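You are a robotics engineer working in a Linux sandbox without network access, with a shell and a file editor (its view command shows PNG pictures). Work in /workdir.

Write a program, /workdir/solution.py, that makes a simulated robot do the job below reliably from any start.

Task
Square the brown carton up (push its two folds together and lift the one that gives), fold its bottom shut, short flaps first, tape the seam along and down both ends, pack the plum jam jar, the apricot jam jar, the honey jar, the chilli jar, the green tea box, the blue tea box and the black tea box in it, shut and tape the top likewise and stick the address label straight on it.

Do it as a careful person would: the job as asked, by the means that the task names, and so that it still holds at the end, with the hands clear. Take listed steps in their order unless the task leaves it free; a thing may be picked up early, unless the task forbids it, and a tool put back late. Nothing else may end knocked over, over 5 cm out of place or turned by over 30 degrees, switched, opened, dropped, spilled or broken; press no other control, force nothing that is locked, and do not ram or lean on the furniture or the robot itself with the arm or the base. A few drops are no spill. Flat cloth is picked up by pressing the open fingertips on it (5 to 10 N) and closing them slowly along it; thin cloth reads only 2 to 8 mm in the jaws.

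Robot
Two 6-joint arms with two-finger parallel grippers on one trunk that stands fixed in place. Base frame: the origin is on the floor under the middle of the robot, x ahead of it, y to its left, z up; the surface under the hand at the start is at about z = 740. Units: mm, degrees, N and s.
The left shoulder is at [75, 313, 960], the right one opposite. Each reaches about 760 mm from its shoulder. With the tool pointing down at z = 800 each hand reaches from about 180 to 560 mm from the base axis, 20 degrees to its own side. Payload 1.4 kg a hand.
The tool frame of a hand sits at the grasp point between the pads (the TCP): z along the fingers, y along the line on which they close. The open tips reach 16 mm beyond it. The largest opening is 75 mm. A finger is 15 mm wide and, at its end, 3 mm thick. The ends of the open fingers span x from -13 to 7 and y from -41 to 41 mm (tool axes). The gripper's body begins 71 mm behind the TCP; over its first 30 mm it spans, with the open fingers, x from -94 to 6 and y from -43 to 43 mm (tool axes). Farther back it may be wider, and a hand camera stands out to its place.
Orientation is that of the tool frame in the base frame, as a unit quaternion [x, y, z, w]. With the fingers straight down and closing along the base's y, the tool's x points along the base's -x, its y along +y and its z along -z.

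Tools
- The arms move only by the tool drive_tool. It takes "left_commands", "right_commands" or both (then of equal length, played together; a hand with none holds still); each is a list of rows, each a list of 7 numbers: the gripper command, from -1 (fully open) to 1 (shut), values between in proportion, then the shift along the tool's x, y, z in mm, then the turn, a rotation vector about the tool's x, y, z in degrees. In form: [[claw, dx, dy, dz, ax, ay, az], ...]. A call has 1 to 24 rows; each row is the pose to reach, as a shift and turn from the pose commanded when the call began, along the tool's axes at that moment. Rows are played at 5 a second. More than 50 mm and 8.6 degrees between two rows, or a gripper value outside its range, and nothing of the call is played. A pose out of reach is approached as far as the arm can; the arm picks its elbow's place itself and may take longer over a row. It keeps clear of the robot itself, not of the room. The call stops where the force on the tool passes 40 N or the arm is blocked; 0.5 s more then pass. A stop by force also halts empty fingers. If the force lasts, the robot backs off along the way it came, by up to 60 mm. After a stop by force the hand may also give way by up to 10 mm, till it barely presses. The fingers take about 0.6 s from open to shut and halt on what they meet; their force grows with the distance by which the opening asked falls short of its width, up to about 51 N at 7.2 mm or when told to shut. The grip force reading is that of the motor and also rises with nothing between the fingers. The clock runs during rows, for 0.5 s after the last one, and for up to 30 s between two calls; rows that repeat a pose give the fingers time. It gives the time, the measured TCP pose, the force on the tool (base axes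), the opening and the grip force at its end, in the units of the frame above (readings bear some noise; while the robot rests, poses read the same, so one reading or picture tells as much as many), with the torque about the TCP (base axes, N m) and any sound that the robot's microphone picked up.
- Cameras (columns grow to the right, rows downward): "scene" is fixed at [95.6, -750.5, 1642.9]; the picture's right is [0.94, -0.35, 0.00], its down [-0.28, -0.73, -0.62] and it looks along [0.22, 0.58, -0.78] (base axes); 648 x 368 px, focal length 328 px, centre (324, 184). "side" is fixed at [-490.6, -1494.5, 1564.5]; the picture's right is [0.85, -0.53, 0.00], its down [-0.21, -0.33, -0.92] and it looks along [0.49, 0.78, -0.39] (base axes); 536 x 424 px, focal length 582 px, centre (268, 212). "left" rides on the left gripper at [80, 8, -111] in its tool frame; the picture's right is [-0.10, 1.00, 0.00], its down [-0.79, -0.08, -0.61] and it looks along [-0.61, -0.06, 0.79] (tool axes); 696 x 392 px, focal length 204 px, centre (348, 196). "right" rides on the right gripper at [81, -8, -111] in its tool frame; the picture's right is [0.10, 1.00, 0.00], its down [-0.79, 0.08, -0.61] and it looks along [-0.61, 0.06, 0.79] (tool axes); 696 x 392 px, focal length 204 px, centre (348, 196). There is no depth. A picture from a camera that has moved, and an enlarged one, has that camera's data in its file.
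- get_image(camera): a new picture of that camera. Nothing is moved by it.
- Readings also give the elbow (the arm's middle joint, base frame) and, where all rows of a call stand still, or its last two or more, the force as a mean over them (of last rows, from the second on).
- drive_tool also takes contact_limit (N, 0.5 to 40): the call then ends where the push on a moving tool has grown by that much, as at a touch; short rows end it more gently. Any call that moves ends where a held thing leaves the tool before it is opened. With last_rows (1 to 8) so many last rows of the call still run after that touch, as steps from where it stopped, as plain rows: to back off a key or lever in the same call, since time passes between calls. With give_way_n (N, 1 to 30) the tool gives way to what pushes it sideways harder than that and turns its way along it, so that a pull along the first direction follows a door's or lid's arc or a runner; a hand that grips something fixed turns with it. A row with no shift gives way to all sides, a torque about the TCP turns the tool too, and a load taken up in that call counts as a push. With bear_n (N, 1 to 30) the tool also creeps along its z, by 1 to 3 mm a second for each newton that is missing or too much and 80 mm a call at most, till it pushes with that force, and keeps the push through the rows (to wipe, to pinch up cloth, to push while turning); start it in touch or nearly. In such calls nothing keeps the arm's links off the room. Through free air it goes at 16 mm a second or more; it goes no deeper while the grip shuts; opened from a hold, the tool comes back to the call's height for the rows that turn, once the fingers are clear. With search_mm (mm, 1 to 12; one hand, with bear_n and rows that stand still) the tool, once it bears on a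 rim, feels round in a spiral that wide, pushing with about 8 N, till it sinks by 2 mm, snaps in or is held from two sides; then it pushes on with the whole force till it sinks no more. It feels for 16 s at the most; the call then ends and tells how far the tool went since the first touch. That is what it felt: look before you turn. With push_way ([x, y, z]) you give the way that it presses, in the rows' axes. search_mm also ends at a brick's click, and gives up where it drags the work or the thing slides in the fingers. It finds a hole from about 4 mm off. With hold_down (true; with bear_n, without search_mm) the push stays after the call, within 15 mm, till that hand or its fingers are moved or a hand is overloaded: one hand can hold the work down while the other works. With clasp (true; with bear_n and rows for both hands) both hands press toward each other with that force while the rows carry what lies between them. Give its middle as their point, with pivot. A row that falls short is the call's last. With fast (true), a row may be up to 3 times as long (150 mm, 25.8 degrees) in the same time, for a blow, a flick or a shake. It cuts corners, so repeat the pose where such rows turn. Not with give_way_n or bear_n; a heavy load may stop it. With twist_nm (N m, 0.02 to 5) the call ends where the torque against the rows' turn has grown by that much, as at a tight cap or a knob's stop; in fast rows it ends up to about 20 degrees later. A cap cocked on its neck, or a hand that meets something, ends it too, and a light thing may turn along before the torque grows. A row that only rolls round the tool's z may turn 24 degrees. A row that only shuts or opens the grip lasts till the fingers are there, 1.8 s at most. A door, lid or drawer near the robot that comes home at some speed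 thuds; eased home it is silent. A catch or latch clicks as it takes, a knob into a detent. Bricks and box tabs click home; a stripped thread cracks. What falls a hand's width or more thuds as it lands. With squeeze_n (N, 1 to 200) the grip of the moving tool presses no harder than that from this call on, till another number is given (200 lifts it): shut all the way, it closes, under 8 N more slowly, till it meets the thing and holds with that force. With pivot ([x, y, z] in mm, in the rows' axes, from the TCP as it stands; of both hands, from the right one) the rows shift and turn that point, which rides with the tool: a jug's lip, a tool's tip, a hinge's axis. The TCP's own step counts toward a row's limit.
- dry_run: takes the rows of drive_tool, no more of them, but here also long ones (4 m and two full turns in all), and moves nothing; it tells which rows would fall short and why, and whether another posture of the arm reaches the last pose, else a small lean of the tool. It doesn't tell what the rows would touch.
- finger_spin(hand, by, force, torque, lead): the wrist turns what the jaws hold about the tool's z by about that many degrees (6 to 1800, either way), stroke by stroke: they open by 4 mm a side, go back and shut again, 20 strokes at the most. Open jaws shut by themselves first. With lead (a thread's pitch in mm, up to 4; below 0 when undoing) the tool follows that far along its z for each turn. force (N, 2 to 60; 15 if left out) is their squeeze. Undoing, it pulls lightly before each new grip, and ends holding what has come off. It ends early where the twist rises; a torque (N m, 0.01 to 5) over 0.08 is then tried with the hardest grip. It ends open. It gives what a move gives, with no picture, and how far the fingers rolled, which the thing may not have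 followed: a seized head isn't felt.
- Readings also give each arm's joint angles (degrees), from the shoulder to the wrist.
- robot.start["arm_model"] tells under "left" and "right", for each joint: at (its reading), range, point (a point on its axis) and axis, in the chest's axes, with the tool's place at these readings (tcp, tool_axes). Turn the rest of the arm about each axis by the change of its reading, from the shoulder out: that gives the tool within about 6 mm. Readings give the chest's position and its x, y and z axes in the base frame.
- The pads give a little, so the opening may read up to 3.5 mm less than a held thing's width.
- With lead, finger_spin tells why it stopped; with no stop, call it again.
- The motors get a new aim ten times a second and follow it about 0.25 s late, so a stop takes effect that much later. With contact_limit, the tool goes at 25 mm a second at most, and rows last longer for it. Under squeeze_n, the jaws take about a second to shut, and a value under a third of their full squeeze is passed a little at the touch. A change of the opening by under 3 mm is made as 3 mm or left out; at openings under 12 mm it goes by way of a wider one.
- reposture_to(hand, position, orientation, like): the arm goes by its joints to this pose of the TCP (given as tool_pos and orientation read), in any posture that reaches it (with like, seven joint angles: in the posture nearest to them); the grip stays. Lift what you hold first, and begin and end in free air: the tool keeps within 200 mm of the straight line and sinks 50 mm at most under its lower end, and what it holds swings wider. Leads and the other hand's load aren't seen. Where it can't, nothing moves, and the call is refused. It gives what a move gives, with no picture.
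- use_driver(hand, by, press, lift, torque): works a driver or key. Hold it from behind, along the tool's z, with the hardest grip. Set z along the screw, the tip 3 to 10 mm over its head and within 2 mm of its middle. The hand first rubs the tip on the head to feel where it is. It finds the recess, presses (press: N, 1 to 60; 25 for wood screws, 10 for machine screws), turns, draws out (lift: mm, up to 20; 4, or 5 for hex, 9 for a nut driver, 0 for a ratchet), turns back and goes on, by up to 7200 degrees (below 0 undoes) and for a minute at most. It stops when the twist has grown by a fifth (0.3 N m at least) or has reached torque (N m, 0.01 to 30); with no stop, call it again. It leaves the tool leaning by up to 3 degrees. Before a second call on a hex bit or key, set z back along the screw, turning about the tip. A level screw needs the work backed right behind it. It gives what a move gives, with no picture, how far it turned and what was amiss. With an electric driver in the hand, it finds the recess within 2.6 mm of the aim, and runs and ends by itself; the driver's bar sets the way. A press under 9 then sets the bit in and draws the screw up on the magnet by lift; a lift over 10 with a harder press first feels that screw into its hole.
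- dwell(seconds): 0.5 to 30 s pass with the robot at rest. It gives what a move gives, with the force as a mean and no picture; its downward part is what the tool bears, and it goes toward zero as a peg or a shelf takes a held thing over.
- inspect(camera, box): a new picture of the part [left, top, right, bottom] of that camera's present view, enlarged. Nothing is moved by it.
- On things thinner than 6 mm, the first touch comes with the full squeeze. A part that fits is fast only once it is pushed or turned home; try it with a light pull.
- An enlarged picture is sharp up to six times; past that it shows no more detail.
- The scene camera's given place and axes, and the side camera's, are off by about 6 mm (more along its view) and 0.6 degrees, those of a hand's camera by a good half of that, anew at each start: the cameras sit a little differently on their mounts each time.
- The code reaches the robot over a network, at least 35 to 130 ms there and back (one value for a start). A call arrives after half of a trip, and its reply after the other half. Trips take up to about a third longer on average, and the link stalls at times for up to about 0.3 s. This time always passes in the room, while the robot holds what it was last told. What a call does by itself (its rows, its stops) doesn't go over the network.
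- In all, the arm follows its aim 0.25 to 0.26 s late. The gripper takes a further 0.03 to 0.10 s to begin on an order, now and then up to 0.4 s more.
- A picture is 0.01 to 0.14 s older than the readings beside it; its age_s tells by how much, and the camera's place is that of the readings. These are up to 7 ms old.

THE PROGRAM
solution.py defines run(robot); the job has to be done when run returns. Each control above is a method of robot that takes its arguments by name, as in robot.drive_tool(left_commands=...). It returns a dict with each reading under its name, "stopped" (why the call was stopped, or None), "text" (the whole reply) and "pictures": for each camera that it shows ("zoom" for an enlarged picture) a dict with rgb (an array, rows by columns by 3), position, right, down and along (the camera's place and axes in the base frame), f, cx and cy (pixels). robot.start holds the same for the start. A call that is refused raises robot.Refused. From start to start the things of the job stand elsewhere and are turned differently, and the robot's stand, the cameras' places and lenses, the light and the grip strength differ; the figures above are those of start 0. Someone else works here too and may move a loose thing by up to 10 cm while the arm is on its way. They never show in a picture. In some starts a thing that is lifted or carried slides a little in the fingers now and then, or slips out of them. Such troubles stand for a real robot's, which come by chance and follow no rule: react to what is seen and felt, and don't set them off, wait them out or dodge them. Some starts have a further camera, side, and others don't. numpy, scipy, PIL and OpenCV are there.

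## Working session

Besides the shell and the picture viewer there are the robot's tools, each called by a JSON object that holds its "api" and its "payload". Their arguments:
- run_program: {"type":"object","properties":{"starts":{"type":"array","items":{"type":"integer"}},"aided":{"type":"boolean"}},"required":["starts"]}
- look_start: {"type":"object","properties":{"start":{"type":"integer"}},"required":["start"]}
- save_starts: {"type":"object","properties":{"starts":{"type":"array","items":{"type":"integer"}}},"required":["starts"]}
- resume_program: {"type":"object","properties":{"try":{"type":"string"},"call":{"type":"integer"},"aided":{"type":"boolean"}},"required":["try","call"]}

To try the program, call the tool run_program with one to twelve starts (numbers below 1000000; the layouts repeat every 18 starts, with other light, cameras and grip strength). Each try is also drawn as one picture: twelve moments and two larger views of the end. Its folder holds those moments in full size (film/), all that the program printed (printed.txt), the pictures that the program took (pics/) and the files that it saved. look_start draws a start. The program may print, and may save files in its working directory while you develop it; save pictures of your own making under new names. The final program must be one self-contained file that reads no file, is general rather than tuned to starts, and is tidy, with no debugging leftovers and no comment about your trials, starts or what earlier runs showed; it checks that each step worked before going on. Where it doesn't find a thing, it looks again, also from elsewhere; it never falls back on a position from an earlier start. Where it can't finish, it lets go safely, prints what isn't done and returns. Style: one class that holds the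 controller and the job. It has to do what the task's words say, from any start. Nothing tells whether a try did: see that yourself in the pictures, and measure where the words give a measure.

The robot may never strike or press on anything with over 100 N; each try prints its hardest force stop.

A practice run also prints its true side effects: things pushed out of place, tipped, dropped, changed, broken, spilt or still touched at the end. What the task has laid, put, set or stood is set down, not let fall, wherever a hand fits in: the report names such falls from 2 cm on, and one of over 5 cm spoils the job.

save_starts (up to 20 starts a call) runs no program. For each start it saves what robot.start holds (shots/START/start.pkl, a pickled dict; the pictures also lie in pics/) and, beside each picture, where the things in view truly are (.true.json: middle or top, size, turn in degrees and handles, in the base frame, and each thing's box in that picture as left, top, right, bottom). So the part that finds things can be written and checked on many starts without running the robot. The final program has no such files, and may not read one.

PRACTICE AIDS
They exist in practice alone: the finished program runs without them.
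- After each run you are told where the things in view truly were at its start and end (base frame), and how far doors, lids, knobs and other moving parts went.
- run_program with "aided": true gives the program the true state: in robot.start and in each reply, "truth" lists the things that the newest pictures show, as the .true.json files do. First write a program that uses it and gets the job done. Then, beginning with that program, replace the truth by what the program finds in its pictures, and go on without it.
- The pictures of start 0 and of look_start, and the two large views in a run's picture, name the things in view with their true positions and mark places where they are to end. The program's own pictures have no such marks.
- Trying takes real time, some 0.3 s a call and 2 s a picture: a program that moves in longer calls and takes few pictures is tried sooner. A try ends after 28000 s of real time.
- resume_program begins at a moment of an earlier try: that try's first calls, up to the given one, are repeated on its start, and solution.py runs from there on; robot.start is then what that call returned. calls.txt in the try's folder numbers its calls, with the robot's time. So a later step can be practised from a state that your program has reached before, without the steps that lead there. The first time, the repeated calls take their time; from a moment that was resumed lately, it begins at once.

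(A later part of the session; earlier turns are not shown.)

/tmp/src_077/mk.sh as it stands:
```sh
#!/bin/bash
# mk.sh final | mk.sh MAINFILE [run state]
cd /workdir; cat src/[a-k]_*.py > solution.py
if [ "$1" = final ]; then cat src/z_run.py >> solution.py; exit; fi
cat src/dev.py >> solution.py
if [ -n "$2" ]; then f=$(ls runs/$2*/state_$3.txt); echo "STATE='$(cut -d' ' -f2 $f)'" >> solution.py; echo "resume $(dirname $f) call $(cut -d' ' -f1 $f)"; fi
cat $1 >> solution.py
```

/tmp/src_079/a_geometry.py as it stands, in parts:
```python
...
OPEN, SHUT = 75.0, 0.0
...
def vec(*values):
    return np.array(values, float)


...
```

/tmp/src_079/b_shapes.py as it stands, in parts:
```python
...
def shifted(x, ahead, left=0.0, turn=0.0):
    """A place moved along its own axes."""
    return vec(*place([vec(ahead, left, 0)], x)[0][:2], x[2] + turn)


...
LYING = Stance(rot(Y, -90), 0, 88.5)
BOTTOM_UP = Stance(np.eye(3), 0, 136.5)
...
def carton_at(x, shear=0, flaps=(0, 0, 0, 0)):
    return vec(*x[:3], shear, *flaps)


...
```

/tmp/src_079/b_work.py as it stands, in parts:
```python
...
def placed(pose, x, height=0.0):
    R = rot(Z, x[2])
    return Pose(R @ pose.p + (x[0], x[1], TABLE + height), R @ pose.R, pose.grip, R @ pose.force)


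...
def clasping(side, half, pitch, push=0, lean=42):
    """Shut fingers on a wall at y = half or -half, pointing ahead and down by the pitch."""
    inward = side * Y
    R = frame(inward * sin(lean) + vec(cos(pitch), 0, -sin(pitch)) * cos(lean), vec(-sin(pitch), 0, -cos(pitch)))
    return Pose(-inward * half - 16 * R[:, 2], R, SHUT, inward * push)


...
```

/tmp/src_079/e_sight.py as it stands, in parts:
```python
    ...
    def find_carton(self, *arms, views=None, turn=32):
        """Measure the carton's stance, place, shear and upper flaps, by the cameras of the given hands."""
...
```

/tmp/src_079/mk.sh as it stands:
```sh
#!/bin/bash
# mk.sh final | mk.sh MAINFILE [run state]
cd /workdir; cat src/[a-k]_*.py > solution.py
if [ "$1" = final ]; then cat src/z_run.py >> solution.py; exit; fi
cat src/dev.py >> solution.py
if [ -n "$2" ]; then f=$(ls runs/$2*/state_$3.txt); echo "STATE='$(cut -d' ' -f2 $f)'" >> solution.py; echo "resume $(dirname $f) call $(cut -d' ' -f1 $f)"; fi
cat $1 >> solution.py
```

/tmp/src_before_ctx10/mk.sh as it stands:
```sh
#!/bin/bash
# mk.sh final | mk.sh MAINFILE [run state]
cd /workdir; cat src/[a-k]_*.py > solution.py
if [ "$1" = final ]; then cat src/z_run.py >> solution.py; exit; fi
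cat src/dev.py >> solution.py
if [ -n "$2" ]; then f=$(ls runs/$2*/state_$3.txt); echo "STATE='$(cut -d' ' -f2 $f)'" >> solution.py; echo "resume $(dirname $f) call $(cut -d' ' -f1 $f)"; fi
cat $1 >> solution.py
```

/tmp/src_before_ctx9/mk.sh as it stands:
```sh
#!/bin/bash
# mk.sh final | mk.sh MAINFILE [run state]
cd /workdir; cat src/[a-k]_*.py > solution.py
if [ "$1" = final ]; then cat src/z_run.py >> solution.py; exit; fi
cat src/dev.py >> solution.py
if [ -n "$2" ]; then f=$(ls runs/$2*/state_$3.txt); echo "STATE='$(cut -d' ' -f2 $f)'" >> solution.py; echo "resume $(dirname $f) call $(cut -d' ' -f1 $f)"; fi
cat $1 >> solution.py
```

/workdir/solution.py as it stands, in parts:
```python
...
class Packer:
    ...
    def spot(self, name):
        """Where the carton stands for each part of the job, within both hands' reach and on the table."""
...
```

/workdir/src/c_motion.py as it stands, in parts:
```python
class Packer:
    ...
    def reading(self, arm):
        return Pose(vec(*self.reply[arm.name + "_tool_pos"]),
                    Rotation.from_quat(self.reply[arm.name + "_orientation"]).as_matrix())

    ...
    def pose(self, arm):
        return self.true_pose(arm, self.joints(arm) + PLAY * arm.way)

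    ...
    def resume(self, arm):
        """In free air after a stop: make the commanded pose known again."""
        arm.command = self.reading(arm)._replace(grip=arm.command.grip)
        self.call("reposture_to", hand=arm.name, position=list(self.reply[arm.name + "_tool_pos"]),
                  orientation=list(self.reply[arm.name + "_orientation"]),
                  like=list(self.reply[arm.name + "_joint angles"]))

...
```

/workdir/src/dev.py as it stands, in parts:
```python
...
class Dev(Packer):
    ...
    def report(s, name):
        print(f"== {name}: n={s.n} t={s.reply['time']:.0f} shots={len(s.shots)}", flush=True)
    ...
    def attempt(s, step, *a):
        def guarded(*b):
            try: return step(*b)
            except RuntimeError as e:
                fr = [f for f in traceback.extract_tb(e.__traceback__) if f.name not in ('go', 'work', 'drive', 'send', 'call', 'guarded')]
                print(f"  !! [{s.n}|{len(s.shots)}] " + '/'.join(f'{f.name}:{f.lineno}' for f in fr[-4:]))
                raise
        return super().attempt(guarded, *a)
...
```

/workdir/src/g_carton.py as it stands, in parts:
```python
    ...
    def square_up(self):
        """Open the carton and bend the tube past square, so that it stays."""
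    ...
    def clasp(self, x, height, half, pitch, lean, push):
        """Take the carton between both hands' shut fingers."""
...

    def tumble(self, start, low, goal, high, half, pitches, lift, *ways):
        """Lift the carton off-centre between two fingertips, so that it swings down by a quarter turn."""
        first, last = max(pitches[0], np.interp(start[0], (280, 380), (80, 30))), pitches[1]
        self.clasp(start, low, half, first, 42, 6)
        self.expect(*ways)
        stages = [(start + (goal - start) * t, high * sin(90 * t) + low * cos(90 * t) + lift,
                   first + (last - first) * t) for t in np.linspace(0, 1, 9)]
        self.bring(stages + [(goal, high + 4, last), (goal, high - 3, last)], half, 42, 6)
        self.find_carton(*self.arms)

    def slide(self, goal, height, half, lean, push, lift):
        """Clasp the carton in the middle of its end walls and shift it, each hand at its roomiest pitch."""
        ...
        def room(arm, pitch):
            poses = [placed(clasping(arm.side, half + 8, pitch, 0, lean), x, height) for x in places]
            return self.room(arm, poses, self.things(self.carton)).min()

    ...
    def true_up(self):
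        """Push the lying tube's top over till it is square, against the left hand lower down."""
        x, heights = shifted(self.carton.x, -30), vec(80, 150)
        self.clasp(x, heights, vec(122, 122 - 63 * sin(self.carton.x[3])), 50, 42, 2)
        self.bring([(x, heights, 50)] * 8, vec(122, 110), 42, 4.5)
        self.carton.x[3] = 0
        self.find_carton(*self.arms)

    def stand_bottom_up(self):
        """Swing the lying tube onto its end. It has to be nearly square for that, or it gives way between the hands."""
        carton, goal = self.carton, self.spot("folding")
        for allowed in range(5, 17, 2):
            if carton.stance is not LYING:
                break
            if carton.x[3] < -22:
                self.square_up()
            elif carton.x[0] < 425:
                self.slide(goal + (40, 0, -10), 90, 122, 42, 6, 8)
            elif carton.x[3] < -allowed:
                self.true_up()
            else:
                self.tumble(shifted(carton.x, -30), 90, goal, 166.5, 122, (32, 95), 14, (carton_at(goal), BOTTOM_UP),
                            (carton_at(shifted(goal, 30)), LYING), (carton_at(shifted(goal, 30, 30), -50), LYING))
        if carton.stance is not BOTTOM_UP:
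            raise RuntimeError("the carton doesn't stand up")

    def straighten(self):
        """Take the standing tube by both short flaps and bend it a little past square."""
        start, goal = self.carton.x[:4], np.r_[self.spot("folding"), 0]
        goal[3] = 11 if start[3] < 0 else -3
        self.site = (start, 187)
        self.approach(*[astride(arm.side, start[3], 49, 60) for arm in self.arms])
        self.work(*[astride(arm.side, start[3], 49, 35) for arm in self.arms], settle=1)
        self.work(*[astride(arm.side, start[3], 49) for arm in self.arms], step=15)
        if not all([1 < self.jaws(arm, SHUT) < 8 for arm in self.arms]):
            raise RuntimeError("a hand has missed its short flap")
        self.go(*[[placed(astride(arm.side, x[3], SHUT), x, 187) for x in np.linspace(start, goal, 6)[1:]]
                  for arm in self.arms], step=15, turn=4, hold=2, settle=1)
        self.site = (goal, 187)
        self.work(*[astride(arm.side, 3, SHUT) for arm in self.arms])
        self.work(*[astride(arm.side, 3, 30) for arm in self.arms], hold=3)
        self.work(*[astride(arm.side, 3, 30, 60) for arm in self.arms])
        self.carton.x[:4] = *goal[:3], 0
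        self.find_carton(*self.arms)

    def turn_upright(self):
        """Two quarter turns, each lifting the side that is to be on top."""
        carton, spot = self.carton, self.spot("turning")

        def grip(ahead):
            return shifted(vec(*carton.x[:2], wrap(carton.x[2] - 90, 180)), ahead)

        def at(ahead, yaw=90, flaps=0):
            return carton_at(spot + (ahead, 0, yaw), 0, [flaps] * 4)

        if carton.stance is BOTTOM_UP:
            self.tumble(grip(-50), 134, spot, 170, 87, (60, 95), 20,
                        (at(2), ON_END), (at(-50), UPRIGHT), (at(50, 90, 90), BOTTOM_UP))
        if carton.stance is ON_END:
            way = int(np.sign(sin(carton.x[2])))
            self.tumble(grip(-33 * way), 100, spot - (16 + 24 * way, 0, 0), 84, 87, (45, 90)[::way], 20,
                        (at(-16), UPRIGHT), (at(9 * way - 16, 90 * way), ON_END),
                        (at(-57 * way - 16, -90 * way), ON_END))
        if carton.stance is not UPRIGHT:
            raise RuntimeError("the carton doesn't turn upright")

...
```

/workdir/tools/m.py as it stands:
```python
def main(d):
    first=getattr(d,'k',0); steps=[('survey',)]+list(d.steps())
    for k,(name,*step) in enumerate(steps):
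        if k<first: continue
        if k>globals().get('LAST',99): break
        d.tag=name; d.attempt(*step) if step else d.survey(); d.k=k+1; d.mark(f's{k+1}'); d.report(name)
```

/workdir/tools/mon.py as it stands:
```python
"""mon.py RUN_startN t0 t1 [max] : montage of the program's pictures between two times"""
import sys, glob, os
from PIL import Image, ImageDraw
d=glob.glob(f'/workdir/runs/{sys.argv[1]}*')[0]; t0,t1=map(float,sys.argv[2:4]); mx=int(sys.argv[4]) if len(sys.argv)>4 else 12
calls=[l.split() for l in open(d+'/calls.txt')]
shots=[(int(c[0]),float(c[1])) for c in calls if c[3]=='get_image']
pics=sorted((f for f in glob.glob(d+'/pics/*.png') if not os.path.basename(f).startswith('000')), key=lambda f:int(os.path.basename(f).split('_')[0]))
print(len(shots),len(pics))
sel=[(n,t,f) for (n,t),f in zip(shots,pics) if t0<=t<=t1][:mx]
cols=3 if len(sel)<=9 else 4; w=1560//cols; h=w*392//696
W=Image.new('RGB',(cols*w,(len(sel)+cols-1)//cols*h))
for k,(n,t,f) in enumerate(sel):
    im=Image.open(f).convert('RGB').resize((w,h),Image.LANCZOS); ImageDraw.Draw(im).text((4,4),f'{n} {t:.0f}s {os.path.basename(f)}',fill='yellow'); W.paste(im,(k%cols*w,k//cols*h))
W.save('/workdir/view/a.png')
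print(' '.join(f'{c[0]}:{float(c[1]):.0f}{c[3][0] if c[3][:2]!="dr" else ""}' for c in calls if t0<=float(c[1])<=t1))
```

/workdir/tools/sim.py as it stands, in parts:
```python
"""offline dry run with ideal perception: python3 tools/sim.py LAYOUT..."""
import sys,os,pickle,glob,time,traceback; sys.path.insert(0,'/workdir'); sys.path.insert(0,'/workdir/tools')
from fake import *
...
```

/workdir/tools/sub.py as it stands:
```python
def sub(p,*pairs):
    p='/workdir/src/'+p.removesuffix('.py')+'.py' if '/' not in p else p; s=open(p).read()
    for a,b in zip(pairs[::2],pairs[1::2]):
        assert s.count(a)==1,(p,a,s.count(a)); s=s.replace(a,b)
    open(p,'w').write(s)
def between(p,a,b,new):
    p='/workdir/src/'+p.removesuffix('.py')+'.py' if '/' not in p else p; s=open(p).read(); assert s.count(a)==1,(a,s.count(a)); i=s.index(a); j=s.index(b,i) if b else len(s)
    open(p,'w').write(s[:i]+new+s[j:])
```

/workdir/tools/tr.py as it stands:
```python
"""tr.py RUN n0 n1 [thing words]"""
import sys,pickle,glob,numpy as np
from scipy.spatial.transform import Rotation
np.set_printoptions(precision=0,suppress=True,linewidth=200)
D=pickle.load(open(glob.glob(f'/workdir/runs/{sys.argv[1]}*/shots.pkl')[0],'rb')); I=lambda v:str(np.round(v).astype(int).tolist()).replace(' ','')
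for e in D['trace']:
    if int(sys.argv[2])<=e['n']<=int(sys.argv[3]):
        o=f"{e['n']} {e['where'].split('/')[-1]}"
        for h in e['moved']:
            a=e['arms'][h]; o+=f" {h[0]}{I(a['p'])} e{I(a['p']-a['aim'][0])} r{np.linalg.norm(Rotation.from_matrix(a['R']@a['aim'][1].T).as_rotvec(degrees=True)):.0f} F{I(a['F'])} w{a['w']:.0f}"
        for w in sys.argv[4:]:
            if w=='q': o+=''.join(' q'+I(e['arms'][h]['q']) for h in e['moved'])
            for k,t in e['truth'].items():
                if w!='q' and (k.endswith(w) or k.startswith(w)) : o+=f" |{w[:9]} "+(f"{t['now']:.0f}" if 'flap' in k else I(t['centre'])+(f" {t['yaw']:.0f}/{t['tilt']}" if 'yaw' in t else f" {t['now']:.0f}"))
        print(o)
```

```bash
cd /workdir && python tools/tr.py 080_start69 177 188 "carton left wall" "carton right wall" | cut -c1-230; echo; python tools/tr.py 080_start69 241 252 "carton left wall" "carton right wall" | cut -c1-230; echo;  python tools/tr.py 080_start57 209 220 "carton left wall" "carton right wall" | cut -c1-230; python tools/mon.py 080_start57 440 500 6 >/dev/null
```

```text
177 move:971 r[402,-249,946] e[-4,-2,-4] r2 F[1,0,2] w0 |carton ri [453,-193,829] 94
178 move:971 l[438,107,947] e[-3,1,-3] r1 F[0,0,1] w0 |carton le [479,49,828] 94 |carton ri [453,-193,829] 94
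179 clasp:1542 l[435,83,835] e[-1,2,-2] r0 F[1,2,2] w0 r[403,-222,835] e[-3,0,-2] r1 F[0,-1,1] w0 |carton le [479,49,828] 94 |carton ri [453,-193,829] 94
180 settle:874 r[405,-222,835] e[-1,0,-1] r0 F[0,-1,2] w0 |carton le [479,49,828] 94 |carton ri [453,-193,829] 94
181 clasp:1544 l[436,61,838] e[2,0,2] r1 F[-1,7,0] w0 r[406,-203,833] e[-2,0,-3] r0 F[0,-7,1] w0 |carton le [480,46,829] 90 |carton ri [453,-196,829] 90
182 bring:1548 l[398,59,954] e[5,-17,38] r8 F[-3,1,0] w0 r[430,-165,953] e[-9,21,37] r7 F[-4,0,-1] w0 |carton le [463,79,829] 85 |carton ri [454,-165,828] 85
183 bring:1548 l[396,61,928] e[3,-15,13] r4 F[0,0,1] w0 r[433,-162,932] e[-6,23,16] r5 F[-2,0,3] w0 |carton le [463,79,829] 85 |carton ri [454,-165,828] 85
184 bring:1551 l[387,97,917] e[-2,-3,2] r2 F[3,0,-1] w0 r[436,-208,923] e[-7,2,7] r1 F[0,0,2] w0 |carton le [462,57,824] 70 |carton ri [453,-186,823] 70
185 bring:1552 l[376,142,979] e[0,-2,4] r1 F[1,0,1] w0 r[446,-256,973] e[-1,-1,-2] r1 F[3,0,1] w0 |carton ri [453,-189,822] 68
186 move:971 l[350,126,1035] e[-1,0,0] r0 F[0,0,-1] w0 |carton ri [453,-189,822] 68
188 move:971 l[294,321,1022] e[-1,1,2] r0 F[-1,0,-1] w0 |carton ri [453,-189,822] 68

241 move:971 r[411,-254,947] e[-1,-2,-3] r1 F[1,0,1] w0 |carton ri [450,-193,829] 94
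242 move:971 l[387,106,945] e[-2,2,-5] r2 F[1,1,1] w0 |carton le [435,50,828] 94 |carton ri [450,-193,829] 94
243 clasp:1542 l[386,81,835] e[-2,3,-1] r1 F[1,0,1] w0 r[405,-225,835] e[-3,2,-1] r1 F[0,0,2] w0 |carton le [435,50,828] 94 |carton ri [450,-193,829] 94
244 settle:874 l[386,79,836] e[-1,0,0] r0 F[0,1,2] w0 r[413,-229,839] e[5,-3,3] r1 F[-1,2,1] w0 |carton le [435,50,828] 94 |carton ri [450,-193,829] 94
245 clasp:1544 l[390,58,839] e[2,-1,2] r1 F[-2,7,1] w0 r[405,-207,835] e[-1,0,-1] r0 F[0,-6,2] w0 |carton le [436,50,829] 91 |carton ri [452,-193,829] 91
246 bring:1548 l[389,76,938] e[-4,0,23] r5 F[-5,6,-1] w0 r[439,-186,944] e[0,0,29] r7 F[-2,-4,-2] w0 |carton le [387,60,893] 84 |carton ri [447,-176,903] 84
247 bring:1548 l[391,77,921] e[-2,1,5] r0 F[-2,5,2] w0 r[441,-184,918] e[2,1,3] r1 F[3,-6,2] w0 |carton le [389,63,876] 84 |carton ri [449,-173,876] 84
248 bring:1551 l[388,102,913] e[-1,1,-3] r1 F[2,-1,-1] w0 r[440,-211,917] e[-4,-1,2] r2 F[1,0,0] w0 |carton le [390,63,876] 84 |carton ri [449,-173,876] 84
249 bring:1552 l[376,143,979] e[0,-1,4] r1 F[2,-1,1] w0 r[447,-257,972] e[1,-2,-2] r1 F[3,0,1] w0 |carton le [390,63,876] 84 |carton ri [449,-173,876] 84
250 move:971 l[322,111,1040] e[0,1,1] r0 F[2,0,-1] w0 |carton le [390,63,876] 84 |carton ri [449,-173,876] 84
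252 move:971 l[295,320,1019] e[0,0,-1] r0 F[-2,-1,-2] w0 |carton ri [449,-173,876] 84

209 move:971 r[539,-246,952] e[0,-1,2] r1 F[-5,2,-1] w0 |carton ri [551,-187,829] 94
210 move:971 l[421,93,946] e[-4,2,-3] r1 F[0,0,1] w0 |carton le [473,43,828] 94 |carton ri [551,-187,829] 94
211 clasp:1542 l[429,66,836] e[-1,0,-1] r1 F[-2,1,2] w0 r[530,-225,836] e[2,-2,0] r1 F[0,-1,1] w0 |carton le [473,43,828] 94 |carton ri [551,-187,829] 94
212 settle:874 r[528,-222,837] e[0,1,1] r1 F[0,0,1] w0 |carton le [473,43,828] 94 |carton ri [551,-187,829] 94
213 clasp:1544 l[439,48,839] e[3,1,3] r1 F[-2,8,1] w0 r[521,-207,831] e[-1,-3,-5] r1 F[4,-7,-2] w0 |carton le [475,42,829] 90 |carton ri [553,-189,829] 90
214 bring:1548 l[398,57,955] e[5,-18,39] r8 F[-2,1,0] w0 r[440,-165,956] e[1,21,40] r7 F[-3,-1,-1] w0 |carton le [396,-16,826] 77
215 bring:1548 l[395,60,928] e[2,-16,13] r5 F[1,-1,2] w0 r[433,-164,928] e[-6,22,13] r5 F[1,-1,2] w0 |carton le [396,-16,826] 77
216 bring:1551 l[388,98,914] e[-1,-2,-1] r1 F[3,0,0] w0 r[443,-204,925] e[0,6,10] r2 F[-3,2,0] w0 |carton le [388,-46,832] 84
217 bring:1552 l[375,142,978] e[-1,-2,4] r0 F[2,0,1] w0 r[447,-256,973] e[1,-1,-2] r1 F[3,-1,1] w0 |carton ri [600,-160,828] 84
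218 move:971 l[350,125,1036] e[-1,-1,1] r0 F[0,-1,-3] w0 |carton ri [600,-160,828] 84
220 move:971 l[294,320,1020] e[-1,0,0] r1 F[1,0,-1] w0 |carton le [376,-65,828] 84 |carton ri [600,-160,828] 84
```

```bash
cd /workdir && cat > /tmp/e3.py <<'EOF'
import sys; sys.path.insert(0,'/workdir/tools')
from sub import *
between('g_carton','    def stand_bottom_up(self):','    def straighten(self):','''    def stand_bottom_up(self):
        """Swing the lying tube onto its end. It has to be nearly square for that, or it gives way between the hands.

        The right hand holds it higher up than the left, which works against its spring.
        """
        carton, goal, heights = self.carton, self.spot("folding"), vec(82, 98)
        for allowed in range(5, 17, 2):
            if carton.stance is not LYING:
                break
            if carton.x[3] < -22:
                self.square_up()
            elif carton.x[0] < 425 or abs(carton.x[2] - goal[2]) > 30:
                self.slide(goal + (40, 0, -10), heights, 122, 42, 8, 8)
            elif carton.x[3] < -allowed:
                self.true_up()
            else:
                self.tumble(shifted(carton.x, -30), heights, goal, 166.5, 122, (32, 95), 14, 8,
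                            (carton_at(goal), BOTTOM_UP), (carton_at(shifted(goal, 30)), LYING),
                            (carton_at(shifted(goal, 30, 30), -50), LYING))
        if carton.stance is not BOTTOM_UP:
            raise RuntimeError("the carton doesn't stand up")

''')
sub('g_carton','half, pitches, lift, *ways):','half, pitches, lift, push, *ways):',
 'self.clasp(start, low, half, first, 42, 6)','self.clasp(start, low, half, first, 42, push)',
 '(goal, high - 3, last)], half, 42, 6)','(goal, high - 3, last)], half, 42, push)',
 'poses = [placed(clasping(arm.side, half + 8, pitch, 0, lean), x, height) for x in places]','poses = [placed(clasping(arm.side, half + 8, pitch, 0, lean), x, np.min(height)) for x in places]',
 '(60, 95), 20,\n','(60, 95), 20, 6,\n','(45, 90)[::way], 20,\n','(45, 90)[::way], 20, 6,\n')
EOF
python /tmp/e3.py; grep -n "self.tumble" src/*.py | cut -c1-60; awk 'length>120 {print FILENAME": "FNR": "$0}' src/[a-k]_*.py
cat > tools/t81.py <<'EOF'
def main(d):
    for a in d.arms: a.command = d.reading(a)._replace(grip=SHUT); d.resume(a); a.aim = d.pose(a)._replace(grip=SHUT)
    d.find_carton(*d.arms); d.attempt(d.stand_bottom_up, d.arms); d.report('standing')
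EOF
src/mk.sh tools/m.py && tools/s.sh 11 2>&1 | grep -v aside | cut -c1-150 | tail -3; src/mk.sh tools/t81.py 080_start69 s2
```

```text
src/g_carton.py:134:                self.tumble(shifted(cart
src/g_carton.py:170:            self.tumble(grip(-50), 134, 
src/g_carton.py:174:            self.tumble(grip(-33 * way),
  [418|0] label in hand 0 support 1.00
  label 0 1.0 carton [420. -50.   2.] {'name': 'address label', 'centre': [413.0, -455.0, 815.0], 'size': [76.0, 114.0, 0.0], 'yaw': -90.0, 'tilt': 0,
 total 1240 calls 438
resume runs/080_start69 call 144
```

```bash
cd /workdir; ls src tools; wc -l src/*.py; cat tools/t81.py
```

```text
src:
a_geometry.py
b_image.py
b_shapes.py
b_work.py
c_motion.py
d_views.py
dev.py
e_sight.py
f_goods.py
g_carton.py
h_tape.py
i_label.py
j_job.py
mk.sh
z_run.py

tools:
ba.py
ba2.py
ba3.py
ba4.py
ba5.py
data.py
drop.py
ends.py
fake.py
fit0.py
fit1.py
fit2.py
fit3.py
flap.py
flip.py
gun.py
gun2.py
kin.py
label.py
last.sh
lay.py
lib.py
lib_old.py
m.py
mk.sh
mon.py
mont.py
off.py
ov.py
p.sh
pack.py
pin.py
rect.py
s.sh
sim.py
sq.py
sub.py
summ.py
t80.py
t81.py
tape.py
topviews.py
tp.py
tr.py
turn.py
   206 src/a_geometry.py
   178 src/b_image.py
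   124 src/b_shapes.py
   182 src/b_work.py
   309 src/c_motion.py
    76 src/d_views.py
   101 src/dev.py
   169 src/e_sight.py
   228 src/f_goods.py
   334 src/g_carton.py
   167 src/h_tape.py
    89 src/i_label.py
    88 src/j_job.py
     4 src/z_run.py
  2255 total
def main(d):
    for a in d.arms: a.command = d.reading(a)._replace(grip=SHUT); d.resume(a); a.aim = d.pose(a)._replace(grip=SHUT)
    d.find_carton(*d.arms); d.attempt(d.stand_bottom_up, d.arms); d.report('standing')
```

```bash
cd /workdir; cat src/g_carton.py
```

```text
    # ------------------------------------------------------------ opening and turning the carton

    def flat_site(self):
        """Where the carton would lie if it fell flat, and the angle by which it stands open."""
        angle = 90 + self.carton.x[3] if self.carton.stance else 0
        return shifted(self.carton.x, 0, 85 * cos(angle) - 85), angle

    def prise_open(self, left_lean, right_lean):
        """Push the flat carton's folds together, the right one lifted a little, till the layers part."""
        def push(*stages, step=10):
            self.work([brace(207, -6, min(force, 25), left_lean) for _, force in stages],
                      [lifting(*stage, right_lean) for stage in stages], step=step)

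        self.work(brace(214, 15, 0, left_lean), lifter(-217, 20), settle=1)
        self.work(brace(214, -6, 0, left_lean), lifter(-217, 4), step=5)
        push((1, 5), step=6)
        push((8, 8), (8, 11))
        push((8, 25), (8, 25), (8, 25), (12, 22), (18, 16), (30, 10))
        push((45, 7))
        left, right = (self.pose(arm) for arm in self.arms)
        if length(left.p + 16 * left.R[:, 2] - right.p - 16 * right.R[:, 2]) > 404:
            push((25, 5), (2, 3))
            raise RuntimeError("the carton doesn't open")

    def square_up(self):
        """Open the carton and bend the tube past square, so that it stays."""
        was, hovers = self.flat_site()[0], (brace(220, 150), lifter(-215, 150))
        self.site = (fold_site(was), 0)
        self.approach(*hovers, hold=2)
        self.find_carton(*self.arms, views=[self.photo(arm) for arm in self.arms])
        site, angle = self.flat_site()
        if length(site[:2] - was[:2]) > 20:
            raise RuntimeError("the carton is not where it was")
        start, slide = fold_site(site), np.clip(site[1] + 141, 0, 121) if angle else 121
        self.site, goal = (start, 0), shifted(fold_site(site, .4), 0, -slide)
        for arm, hover in zip(self.arms, hovers):
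            self.stay(arm, placed(hover, start))
        self.carton.maybe = [(carton_at(shifted(site, 0, 85 - 85 * cos(each)), each - 90), LYING) for each in (25, 55)]
        if angle:
            self.work(brace(214, 15), lifting(angle - 6, 0, off=25), settle=1)
            self.work(brace(214, -6), lifting(angle - 6, 0, off=10), step=5)
        else:
            self.prise_open(*next(self.leans))
        stages = np.linspace(angle or 45, 90, 4)[1:]
        self.work([brace(207, -6, 4)] * 3, [lifting(each, 4) for each in stages], step=14)
        self.work(brace(207, 28, x=-15), step=8)
        self.expect((carton_at(shifted(site, 0, 84 - slide)), LYING),
                    (carton_at(shifted(site, 0, 35 - slide), -35), LYING))
        self.go([placed(brace(207, 29, 0, 35, -15), (start + goal) / 2), placed(brace(207, 26, 0, 60, -15), goal)],
                [placed(overbending(90, 5), x) for x in ((start + goal) / 2, goal)], step=10)
        self.site = (goal, 0)
        self.work(right=[overbending(each) for each in range(90, 146, 5)], step=12)
        self.wait(30)
        self.work(right=[overbending(each) for each in range(140, 69, -10)], step=20)
        self.work([brace(246, 34, 0, 60, -15), brace(266, 230)], [lifter(-124, 200, lean=20, x=-20)] * 2)
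        self.find_carton(*self.arms)
        if abs(self.carton.x[3]) > 15:
            raise RuntimeError("the carton doesn't stay square")

    def clasped(self, x, height, half, pitch, lean, push=0):
        """Both hands' poses on two walls, at a place whose y runs from the right hand to the left."""
        return [placed(clasping(side, y, angle, push, lean), x, z)
                for side, z, y, angle in np.broadcast((-1, 1), height, half, pitch)]

    def clasp(self, x, height, half, pitch, lean, push):
        """Take the carton between both hands' shut fingers."""
        left, right = self.clasped(x, height + 110, half + 45, np.maximum(pitch, 55), lean)
        self.move(self.right, self.reachable(self.right, right))
        self.move(self.left, self.reachable(self.left, left))
        self.go(*zip(*[self.clasped(x, height + lift, half + off, pitch, lean) for lift, off in ((20, 25), (0, 20))]),
                hold=2, settle=1)
        self.go(*zip(*[self.clasped(x, height, half, pitch, lean, force) for force in (0, push)]), step=8, hold=2)

    def bring(self, stages, half, lean, push):
        """Lead the clasped carton through (place, height, pitch) stages, then let go of it."""
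        self.go(*zip(*[self.clasped(x, height, half, pitch, lean, push) for x, height, pitch in stages]),
                step=12, turn=3.5, hold=1)
        x, height, pitch = stages[-1]
        self.go(*zip(*[self.clasped(x, height, half + off, pitch, lean) for off in (0, 25)]), step=10)
        self.go(*self.clasped(x, height + 60, half + 70, np.minimum(pitch, 72), lean))

    def tumble(self, start, low, goal, high, half, pitches, lift, push, *ways):
        """Lift the carton off-centre between two fingertips, so that it swings down by a quarter turn."""
        first, last = max(pitches[0], np.interp(start[0], (280, 380), (80, 30))), pitches[1]
        self.clasp(start, low, half, first, 42, push)
        self.expect(*ways)
        stages = [(start + (goal - start) * t, high * sin(90 * t) + low * cos(90 * t) + lift,
                   first + (last - first) * t) for t in np.linspace(0, 1, 9)]
        self.bring(stages + [(goal, high + 4, last), (goal, high - 3, last)], half, 42, push)
        self.find_carton(*self.arms)

    def slide(self, goal, height, half, lean, push, lift):
        """Clasp the carton in the middle of its end walls and shift it, each hand at its roomiest pitch."""
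        places = np.linspace(self.carton.x[:3], goal, 7)

        def room(arm, pitch):
            poses = [placed(clasping(arm.side, half + 8, pitch, 0, lean), x, np.min(height)) for x in places]
            return self.room(arm, poses, self.things(self.carton)).min()

        pitch = [max(range(44, 87, 3), key=lambda each: room(arm, each)) for arm in self.arms]
        self.clasp(places[0], height, half, pitch, lean, push)
        self.bring([(x, height + lift, pitch) for x in places[:-1]] + [(goal, height, pitch)], half, lean, push)
        self.shift_carton(goal)
        self.find_carton(*self.arms)

    def off_spot(self, name, distance, turn):
        away = self.carton.x[:3] - self.spot(name)
        return length(away[:2]) > distance or abs(away[2]) > turn

    def true_up(self):
        """Push the lying tube's top over till it is square, against the left hand lower down."""
        x, heights = shifted(self.carton.x, -30), vec(80, 150)
        self.clasp(x, heights, vec(122, 122 - 63 * sin(self.carton.x[3])), 50, 42, 2)
        self.bring([(x, heights, 50)] * 8, vec(122, 110), 42, 4.5)
        self.carton.x[3] = 0
        self.find_carton(*self.arms)

    def stand_bottom_up(self):
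        """Swing the lying tube onto its end. It has to be nearly square for that, or it gives way between the hands.

        The right hand holds it higher up than the left, which works against its spring.
        """
        carton, goal, heights = self.carton, self.spot("folding"), vec(82, 98)
        for allowed in range(5, 17, 2):
            if carton.stance is not LYING:
                break
            if carton.x[3] < -22:
                self.square_up()
            elif carton.x[0] < 425 or abs(carton.x[2] - goal[2]) > 30:
                self.slide(goal + (40, 0, -10), heights, 122, 42, 8, 8)
            elif carton.x[3] < -allowed:
                self.true_up()
            else:
                self.tumble(shifted(carton.x, -30), heights, goal, 166.5, 122, (32, 95), 14, 8,
                            (carton_at(goal), BOTTOM_UP), (carton_at(shifted(goal, 30)), LYING),
                            (carton_at(shifted(goal, 30, 30), -50), LYING))
        if carton.stance is not BOTTOM_UP:
            raise RuntimeError("the carton doesn't stand up")

    def straighten(self):
        """Take the standing tube by both short flaps and bend it a little past square."""
        start, goal = self.carton.x[:4], np.r_[self.spot("folding"), 0]
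        goal[3] = 11 if start[3] < 0 else -3
        self.site = (start, 187)
        self.approach(*[astride(arm.side, start[3], 49, 60) for arm in self.arms])
        self.work(*[astride(arm.side, start[3], 49, 35) for arm in self.arms], settle=1)
        self.work(*[astride(arm.side, start[3], 49) for arm in self.arms], step=15)
        if not all([1 < self.jaws(arm, SHUT) < 8 for arm in self.arms]):
            raise RuntimeError("a hand has missed its short flap")
        self.go(*[[placed(astride(arm.side, x[3], SHUT), x, 187) for x in np.linspace(start, goal, 6)[1:]]
                  for arm in self.arms], step=15, turn=4, hold=2, settle=1)
        self.site = (goal, 187)
        self.work(*[astride(arm.side, 3, SHUT) for arm in self.arms])
        self.work(*[astride(arm.side, 3, 30) for arm in self.arms], hold=3)
        self.work(*[astride(arm.side, 3, 30, 60) for arm in self.arms])
        self.carton.x[:4] = *goal[:3], 0
        self.find_carton(*self.arms)

    def turn_upright(self):
        """Two quarter turns, each lifting the side that is to be on top."""
        carton, spot = self.carton, self.spot("turning")

        def grip(ahead):
            return shifted(vec(*carton.x[:2], wrap(carton.x[2] - 90, 180)), ahead)

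        def at(ahead, yaw=90, flaps=0):
            return carton_at(spot + (ahead, 0, yaw), 0, [flaps] * 4)

        if carton.stance is BOTTOM_UP:
            self.tumble(grip(-50), 134, spot, 170, 87, (60, 95), 20, 6,
                        (at(2), ON_END), (at(-50), UPRIGHT), (at(50, 90, 90), BOTTOM_UP))
        if carton.stance is ON_END:
            way = int(np.sign(sin(carton.x[2])))
            self.tumble(grip(-33 * way), 100, spot - (16 + 24 * way, 0, 0), 84, 87, (45, 90)[::way], 20, 6,
                        (at(-16), UPRIGHT), (at(9 * way - 16, 90 * way), ON_END),
                        (at(-57 * way - 16, -90 * way), ON_END))
        if carton.stance is not UPRIGHT:
            raise RuntimeError("the carton doesn't turn upright")

    def drag_to(self, name):
        """Slide the open, upright carton to a spot by its far flap."""
        for _ in range(3):
            start, goal = self.carton.x[:3], self.spot(name)
            if not self.off_spot(name, 18, 6):
                return
            self.site = (start, 102.5)
            self.approach(dragging(49, 70))
            self.work(dragging(49, 40), settle=1)
            self.work(dragging(49), step=15)
            self.jaws(self.left, SHUT)
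            self.go([placed(dragging(SHUT), start + (goal - start) * t, 102.5) for t in np.linspace(.2, 1, 5)],
                    step=15, turn=4, settle=1)
            self.site = (goal, 102.5)
            self.jaws(self.left, 26)
            self.work(dragging(26, 70))
            self.shift_carton(goal)
            self.find_carton(*self.arms)
        raise RuntimeError("the carton doesn't slide into place")

    def shift_carton(self, x):
        """Note the carton's new place; what is packed goes along."""
        self.goods = [good for good in self.goods if not good.packed]
        self.carton.x = np.r_[x, self.carton.x[3:]]

    # ------------------------------------------------------------ folding

    def crease_short_flaps(self, height, right, most):
        """Bend both short flaps past shut and hold them there, so that they spring back only a little."""
        def both(angles, push=0, off=0):
            return [[flap(angle, min(max(angle, 0) / 10, push), off) for angle in angles]
                    for flap in (left_flap, right)]

        self.site = (self.carton.x, height)
        self.approach(moved(left_flap(-15, 0, 25), 70 * Z), moved(right(-15, 0, 15), 70 * Z))
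        self.work(left_flap(-15, 0, 15), right(-15, 0, 10), hold=1, settle=1)
        self.work(*both(np.linspace(0, 48, 5), 4.5), step=15, hold=1)
        self.work(*both(np.linspace(60, most, 5), 4.5), step=15, hold=1)
        self.wait(20)
        self.work(*both((100, 85, 70, 52), off=6))
        self.work(moved(left_flap(52, 0, 6), vec(0, 35, 70)), moved(right(52, 0, 6), 40 * Z))

    def hold_short_flaps(self, rest, push):
        """The left hand pushes its flap down until the right hand has both."""
        self.work(keeping(rest, 0, 15), wedge(rest, 0, 25))
        self.work([keeping(rest + 5), keeping(80, 4), keeping(100, 4.5)], step=10, hold=1)
        self.settle(self.right)
        self.work(right=[wedge(rest), wedge(75, 3), wedge(85, 3.5), wedge(93, 3.5)], step=8, hold=1)
        pressing = [wedge(100 if push > 6 else 91)._replace(force=vec(0, 1.2, -force))
                    for force in np.linspace(5.5, push, 3)]
        leaving = [keeping(92, 1)] + [moved(keeping(85, 0, 8), vec(0, y, z)) for y, z in ((12, 0), (65, 55))]
        self.work(leaving, pressing, step=15)

    def free_short_flaps(self):
        self.work(right=[wedge(93), wedge(93, grip=26), wedge(93, grip=SHUT), wedge(93, 0, 75, SHUT), HOVERING])

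    def pinch_flap(self, flap, angle):
        """Take a long flap by its left end and turn it at least far enough to keep the short flaps down."""
        opening = 34 if angle else 60
        self.work(pinching(flap, angle, opening, back=60), settle=1)
        self.work(pinching(flap, angle, opening), step=15)
        if not 1 < self.jaws(self.left, SHUT) < 8:
            raise RuntimeError("the left hand has missed a long flap")
        self.work([pinching(flap, each, push=4) for each in np.linspace(angle, 42, 4)], step=10, turn=4, hold=1)

    def long_flaps(self):
        """The angles of the near and the far long flap; those not yet folded count as upright."""
        return [min(angle, 84) if angle > 20 else 0 for angle in self.carton.x[6:]]

    def shut_far_flap(self, first):
        stages = ((8, 6), (20, 7), (33, 7), (45, 7), (60, 7), (75, 8), (86, 9), (90, 18))
        stages = [stage for stage in stages if stage[0] > first]
        self.work([sweeping(FAR, *stage) for stage in [(first, 0)] + stages], step=8, hold=1)
        self.work(right=[holding(90), holding(90, 0, 30), moved(holding(90, 0, 70), vec(-50, -90, 0))])
        self.carton.x[4:] = 90
        self.find_carton(self.right)
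        if self.carton.x[6:].min() < 72:
            raise RuntimeError("the long flaps are not shut")

    def fold_near_bottom_flap(self):
        """Fold the short flaps, then the near long one. By that the left hand also swings the carton round."""
        carton, goal, angle = self.carton, self.spot("taping"), self.long_flaps()[0]
        if angle:
            self.site = (carton.x, 187)
            self.approach(pinching(NEAR, angle, 34, back=60), HOVERING)
            self.pinch_flap(NEAR, angle)
        else:
            for _ in range(3):
                if carton.x[4:6].max() < 25 and (abs(carton.x[3]) > 4 or self.off_spot("folding", 25, 6)):
                    self.straighten()
            self.crease_short_flaps(187, right_flap, 112)
            carton.x[4:6] = 70
            self.find_carton(*self.arms)
            self.site = (carton.x, 187)
            self.approach(keeping(65, 0, 60), wedge(65, 0, 70))
            self.hold_short_flaps(65, 5.5)
            self.pinch_flap(NEAR, 0)
            self.free_short_flaps()
        self.go(*[[placed(pose, x, 187) for x in np.linspace(carton.x[:3], goal, 7)[1:]]
                  for pose in (pinching(NEAR, 42, push=2), HOVERING)], step=12, turn=3, hold=2)
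        self.shift_carton(goal)
        self.site = (goal, 187)
        self.work([pinching(NEAR, each, push=4) for each in (55, 65, 72)], step=10, turn=4, hold=1)
        self.work(right=holding(72, 0, 30), settle=1)
        self.work(right=[holding(72), holding(72, 6)], step=10, hold=1)
        self.work(pinching(NEAR, 70, 18), hold=2)
        self.work([pinching(NEAR, 66, 18, back=25), pinching(NEAR, 60, 18, back=60)])

    def fold_bottom(self):
        """Fold the flaps that aren't folded yet. The left hand is left holding the long ones shut."""
        near, far = self.long_flaps()
        if near < 72:
            self.fold_near_bottom_flap()
        else:
            if self.off_spot("taping", 25, 7):
                self.slide(self.spot("taping"), 140, 124, 27, 6, 0)
            self.site = (self.carton.x, 187)
            self.approach(pinching(FAR, 0, 60, back=90), holding(near, 0, 30))
        self.work(right=[holding(80, 7), holding(90, 11)], step=8, hold=1)
        if far < 42:
            self.pinch_flap(FAR, far)
            self.work([pinching(FAR, angle, push=4) for angle in (55, 65, 72)], step=10, turn=4, hold=1)
            self.wait(10)
            self.work([pinching(FAR, angle, push=2) for angle in (60, 45)], step=10, turn=5)
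            self.work(pinching(FAR, 42, 26), hold=2)
            self.work(pinching(FAR, 42, 26, back=60))
        first = max(far - 5, 38)
        self.work([moved(sweeping(FAR, first, 0, 35), vec(6, y, 0)) for y in (70, 0)], settle=1)
        self.shut_far_flap(first)

    def fold_top(self):
        """Likewise on the packed carton, which is heavy enough for the long flaps to be pushed over."""
        near, far = (max(angle - 5, 0) for angle in self.long_flaps())
        outside = sweeping(NEAR, near, 0, near / 3, 12)
        if near:
            if self.off_spot("closing", 25, 7):
                self.slide(self.spot("closing"), 64, 124, 27, 9, 0)
            self.site = (self.carton.x, 102.5)
            self.approach(moved(outside, vec(0, 50, 30)), HOVERING)
            self.work([outside, sweeping(NEAR, near)], step=15)
        else:
            self.drag_to("closing")
            self.crease_short_flaps(102.5, right_top_flap, 106)
            self.hold_short_flaps(60, 11)
            self.work([moved(outside, vec(0, 50, 15)), outside], settle=1)
            self.work([sweeping(NEAR, *stage) for stage in ((0, 0), (8, 6), (20, 8), (33, 8), (45, 8), (54, 8))],
                      step=8, hold=2)
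            self.free_short_flaps()
        stages = [stage for stage in ((62, 9), (75, 10), (88, 11)) if stage[0] > near]
        self.work([sweeping(NEAR, *stage) for stage in stages], step=8, hold=1)
        self.work(right=holding(88, 0, 30), settle=1)
        self.work(right=[holding(88), holding(90, 14)], step=10, hold=1)
        self.work([sweeping(NEAR, 88), sweeping(NEAR, 88, 0, 100), sweeping(FAR, far, 0, 50 + far / 2, 12),
                   sweeping(FAR, far, 0, far / 3, 12)], settle=1)
        self.shut_far_flap(far)
```

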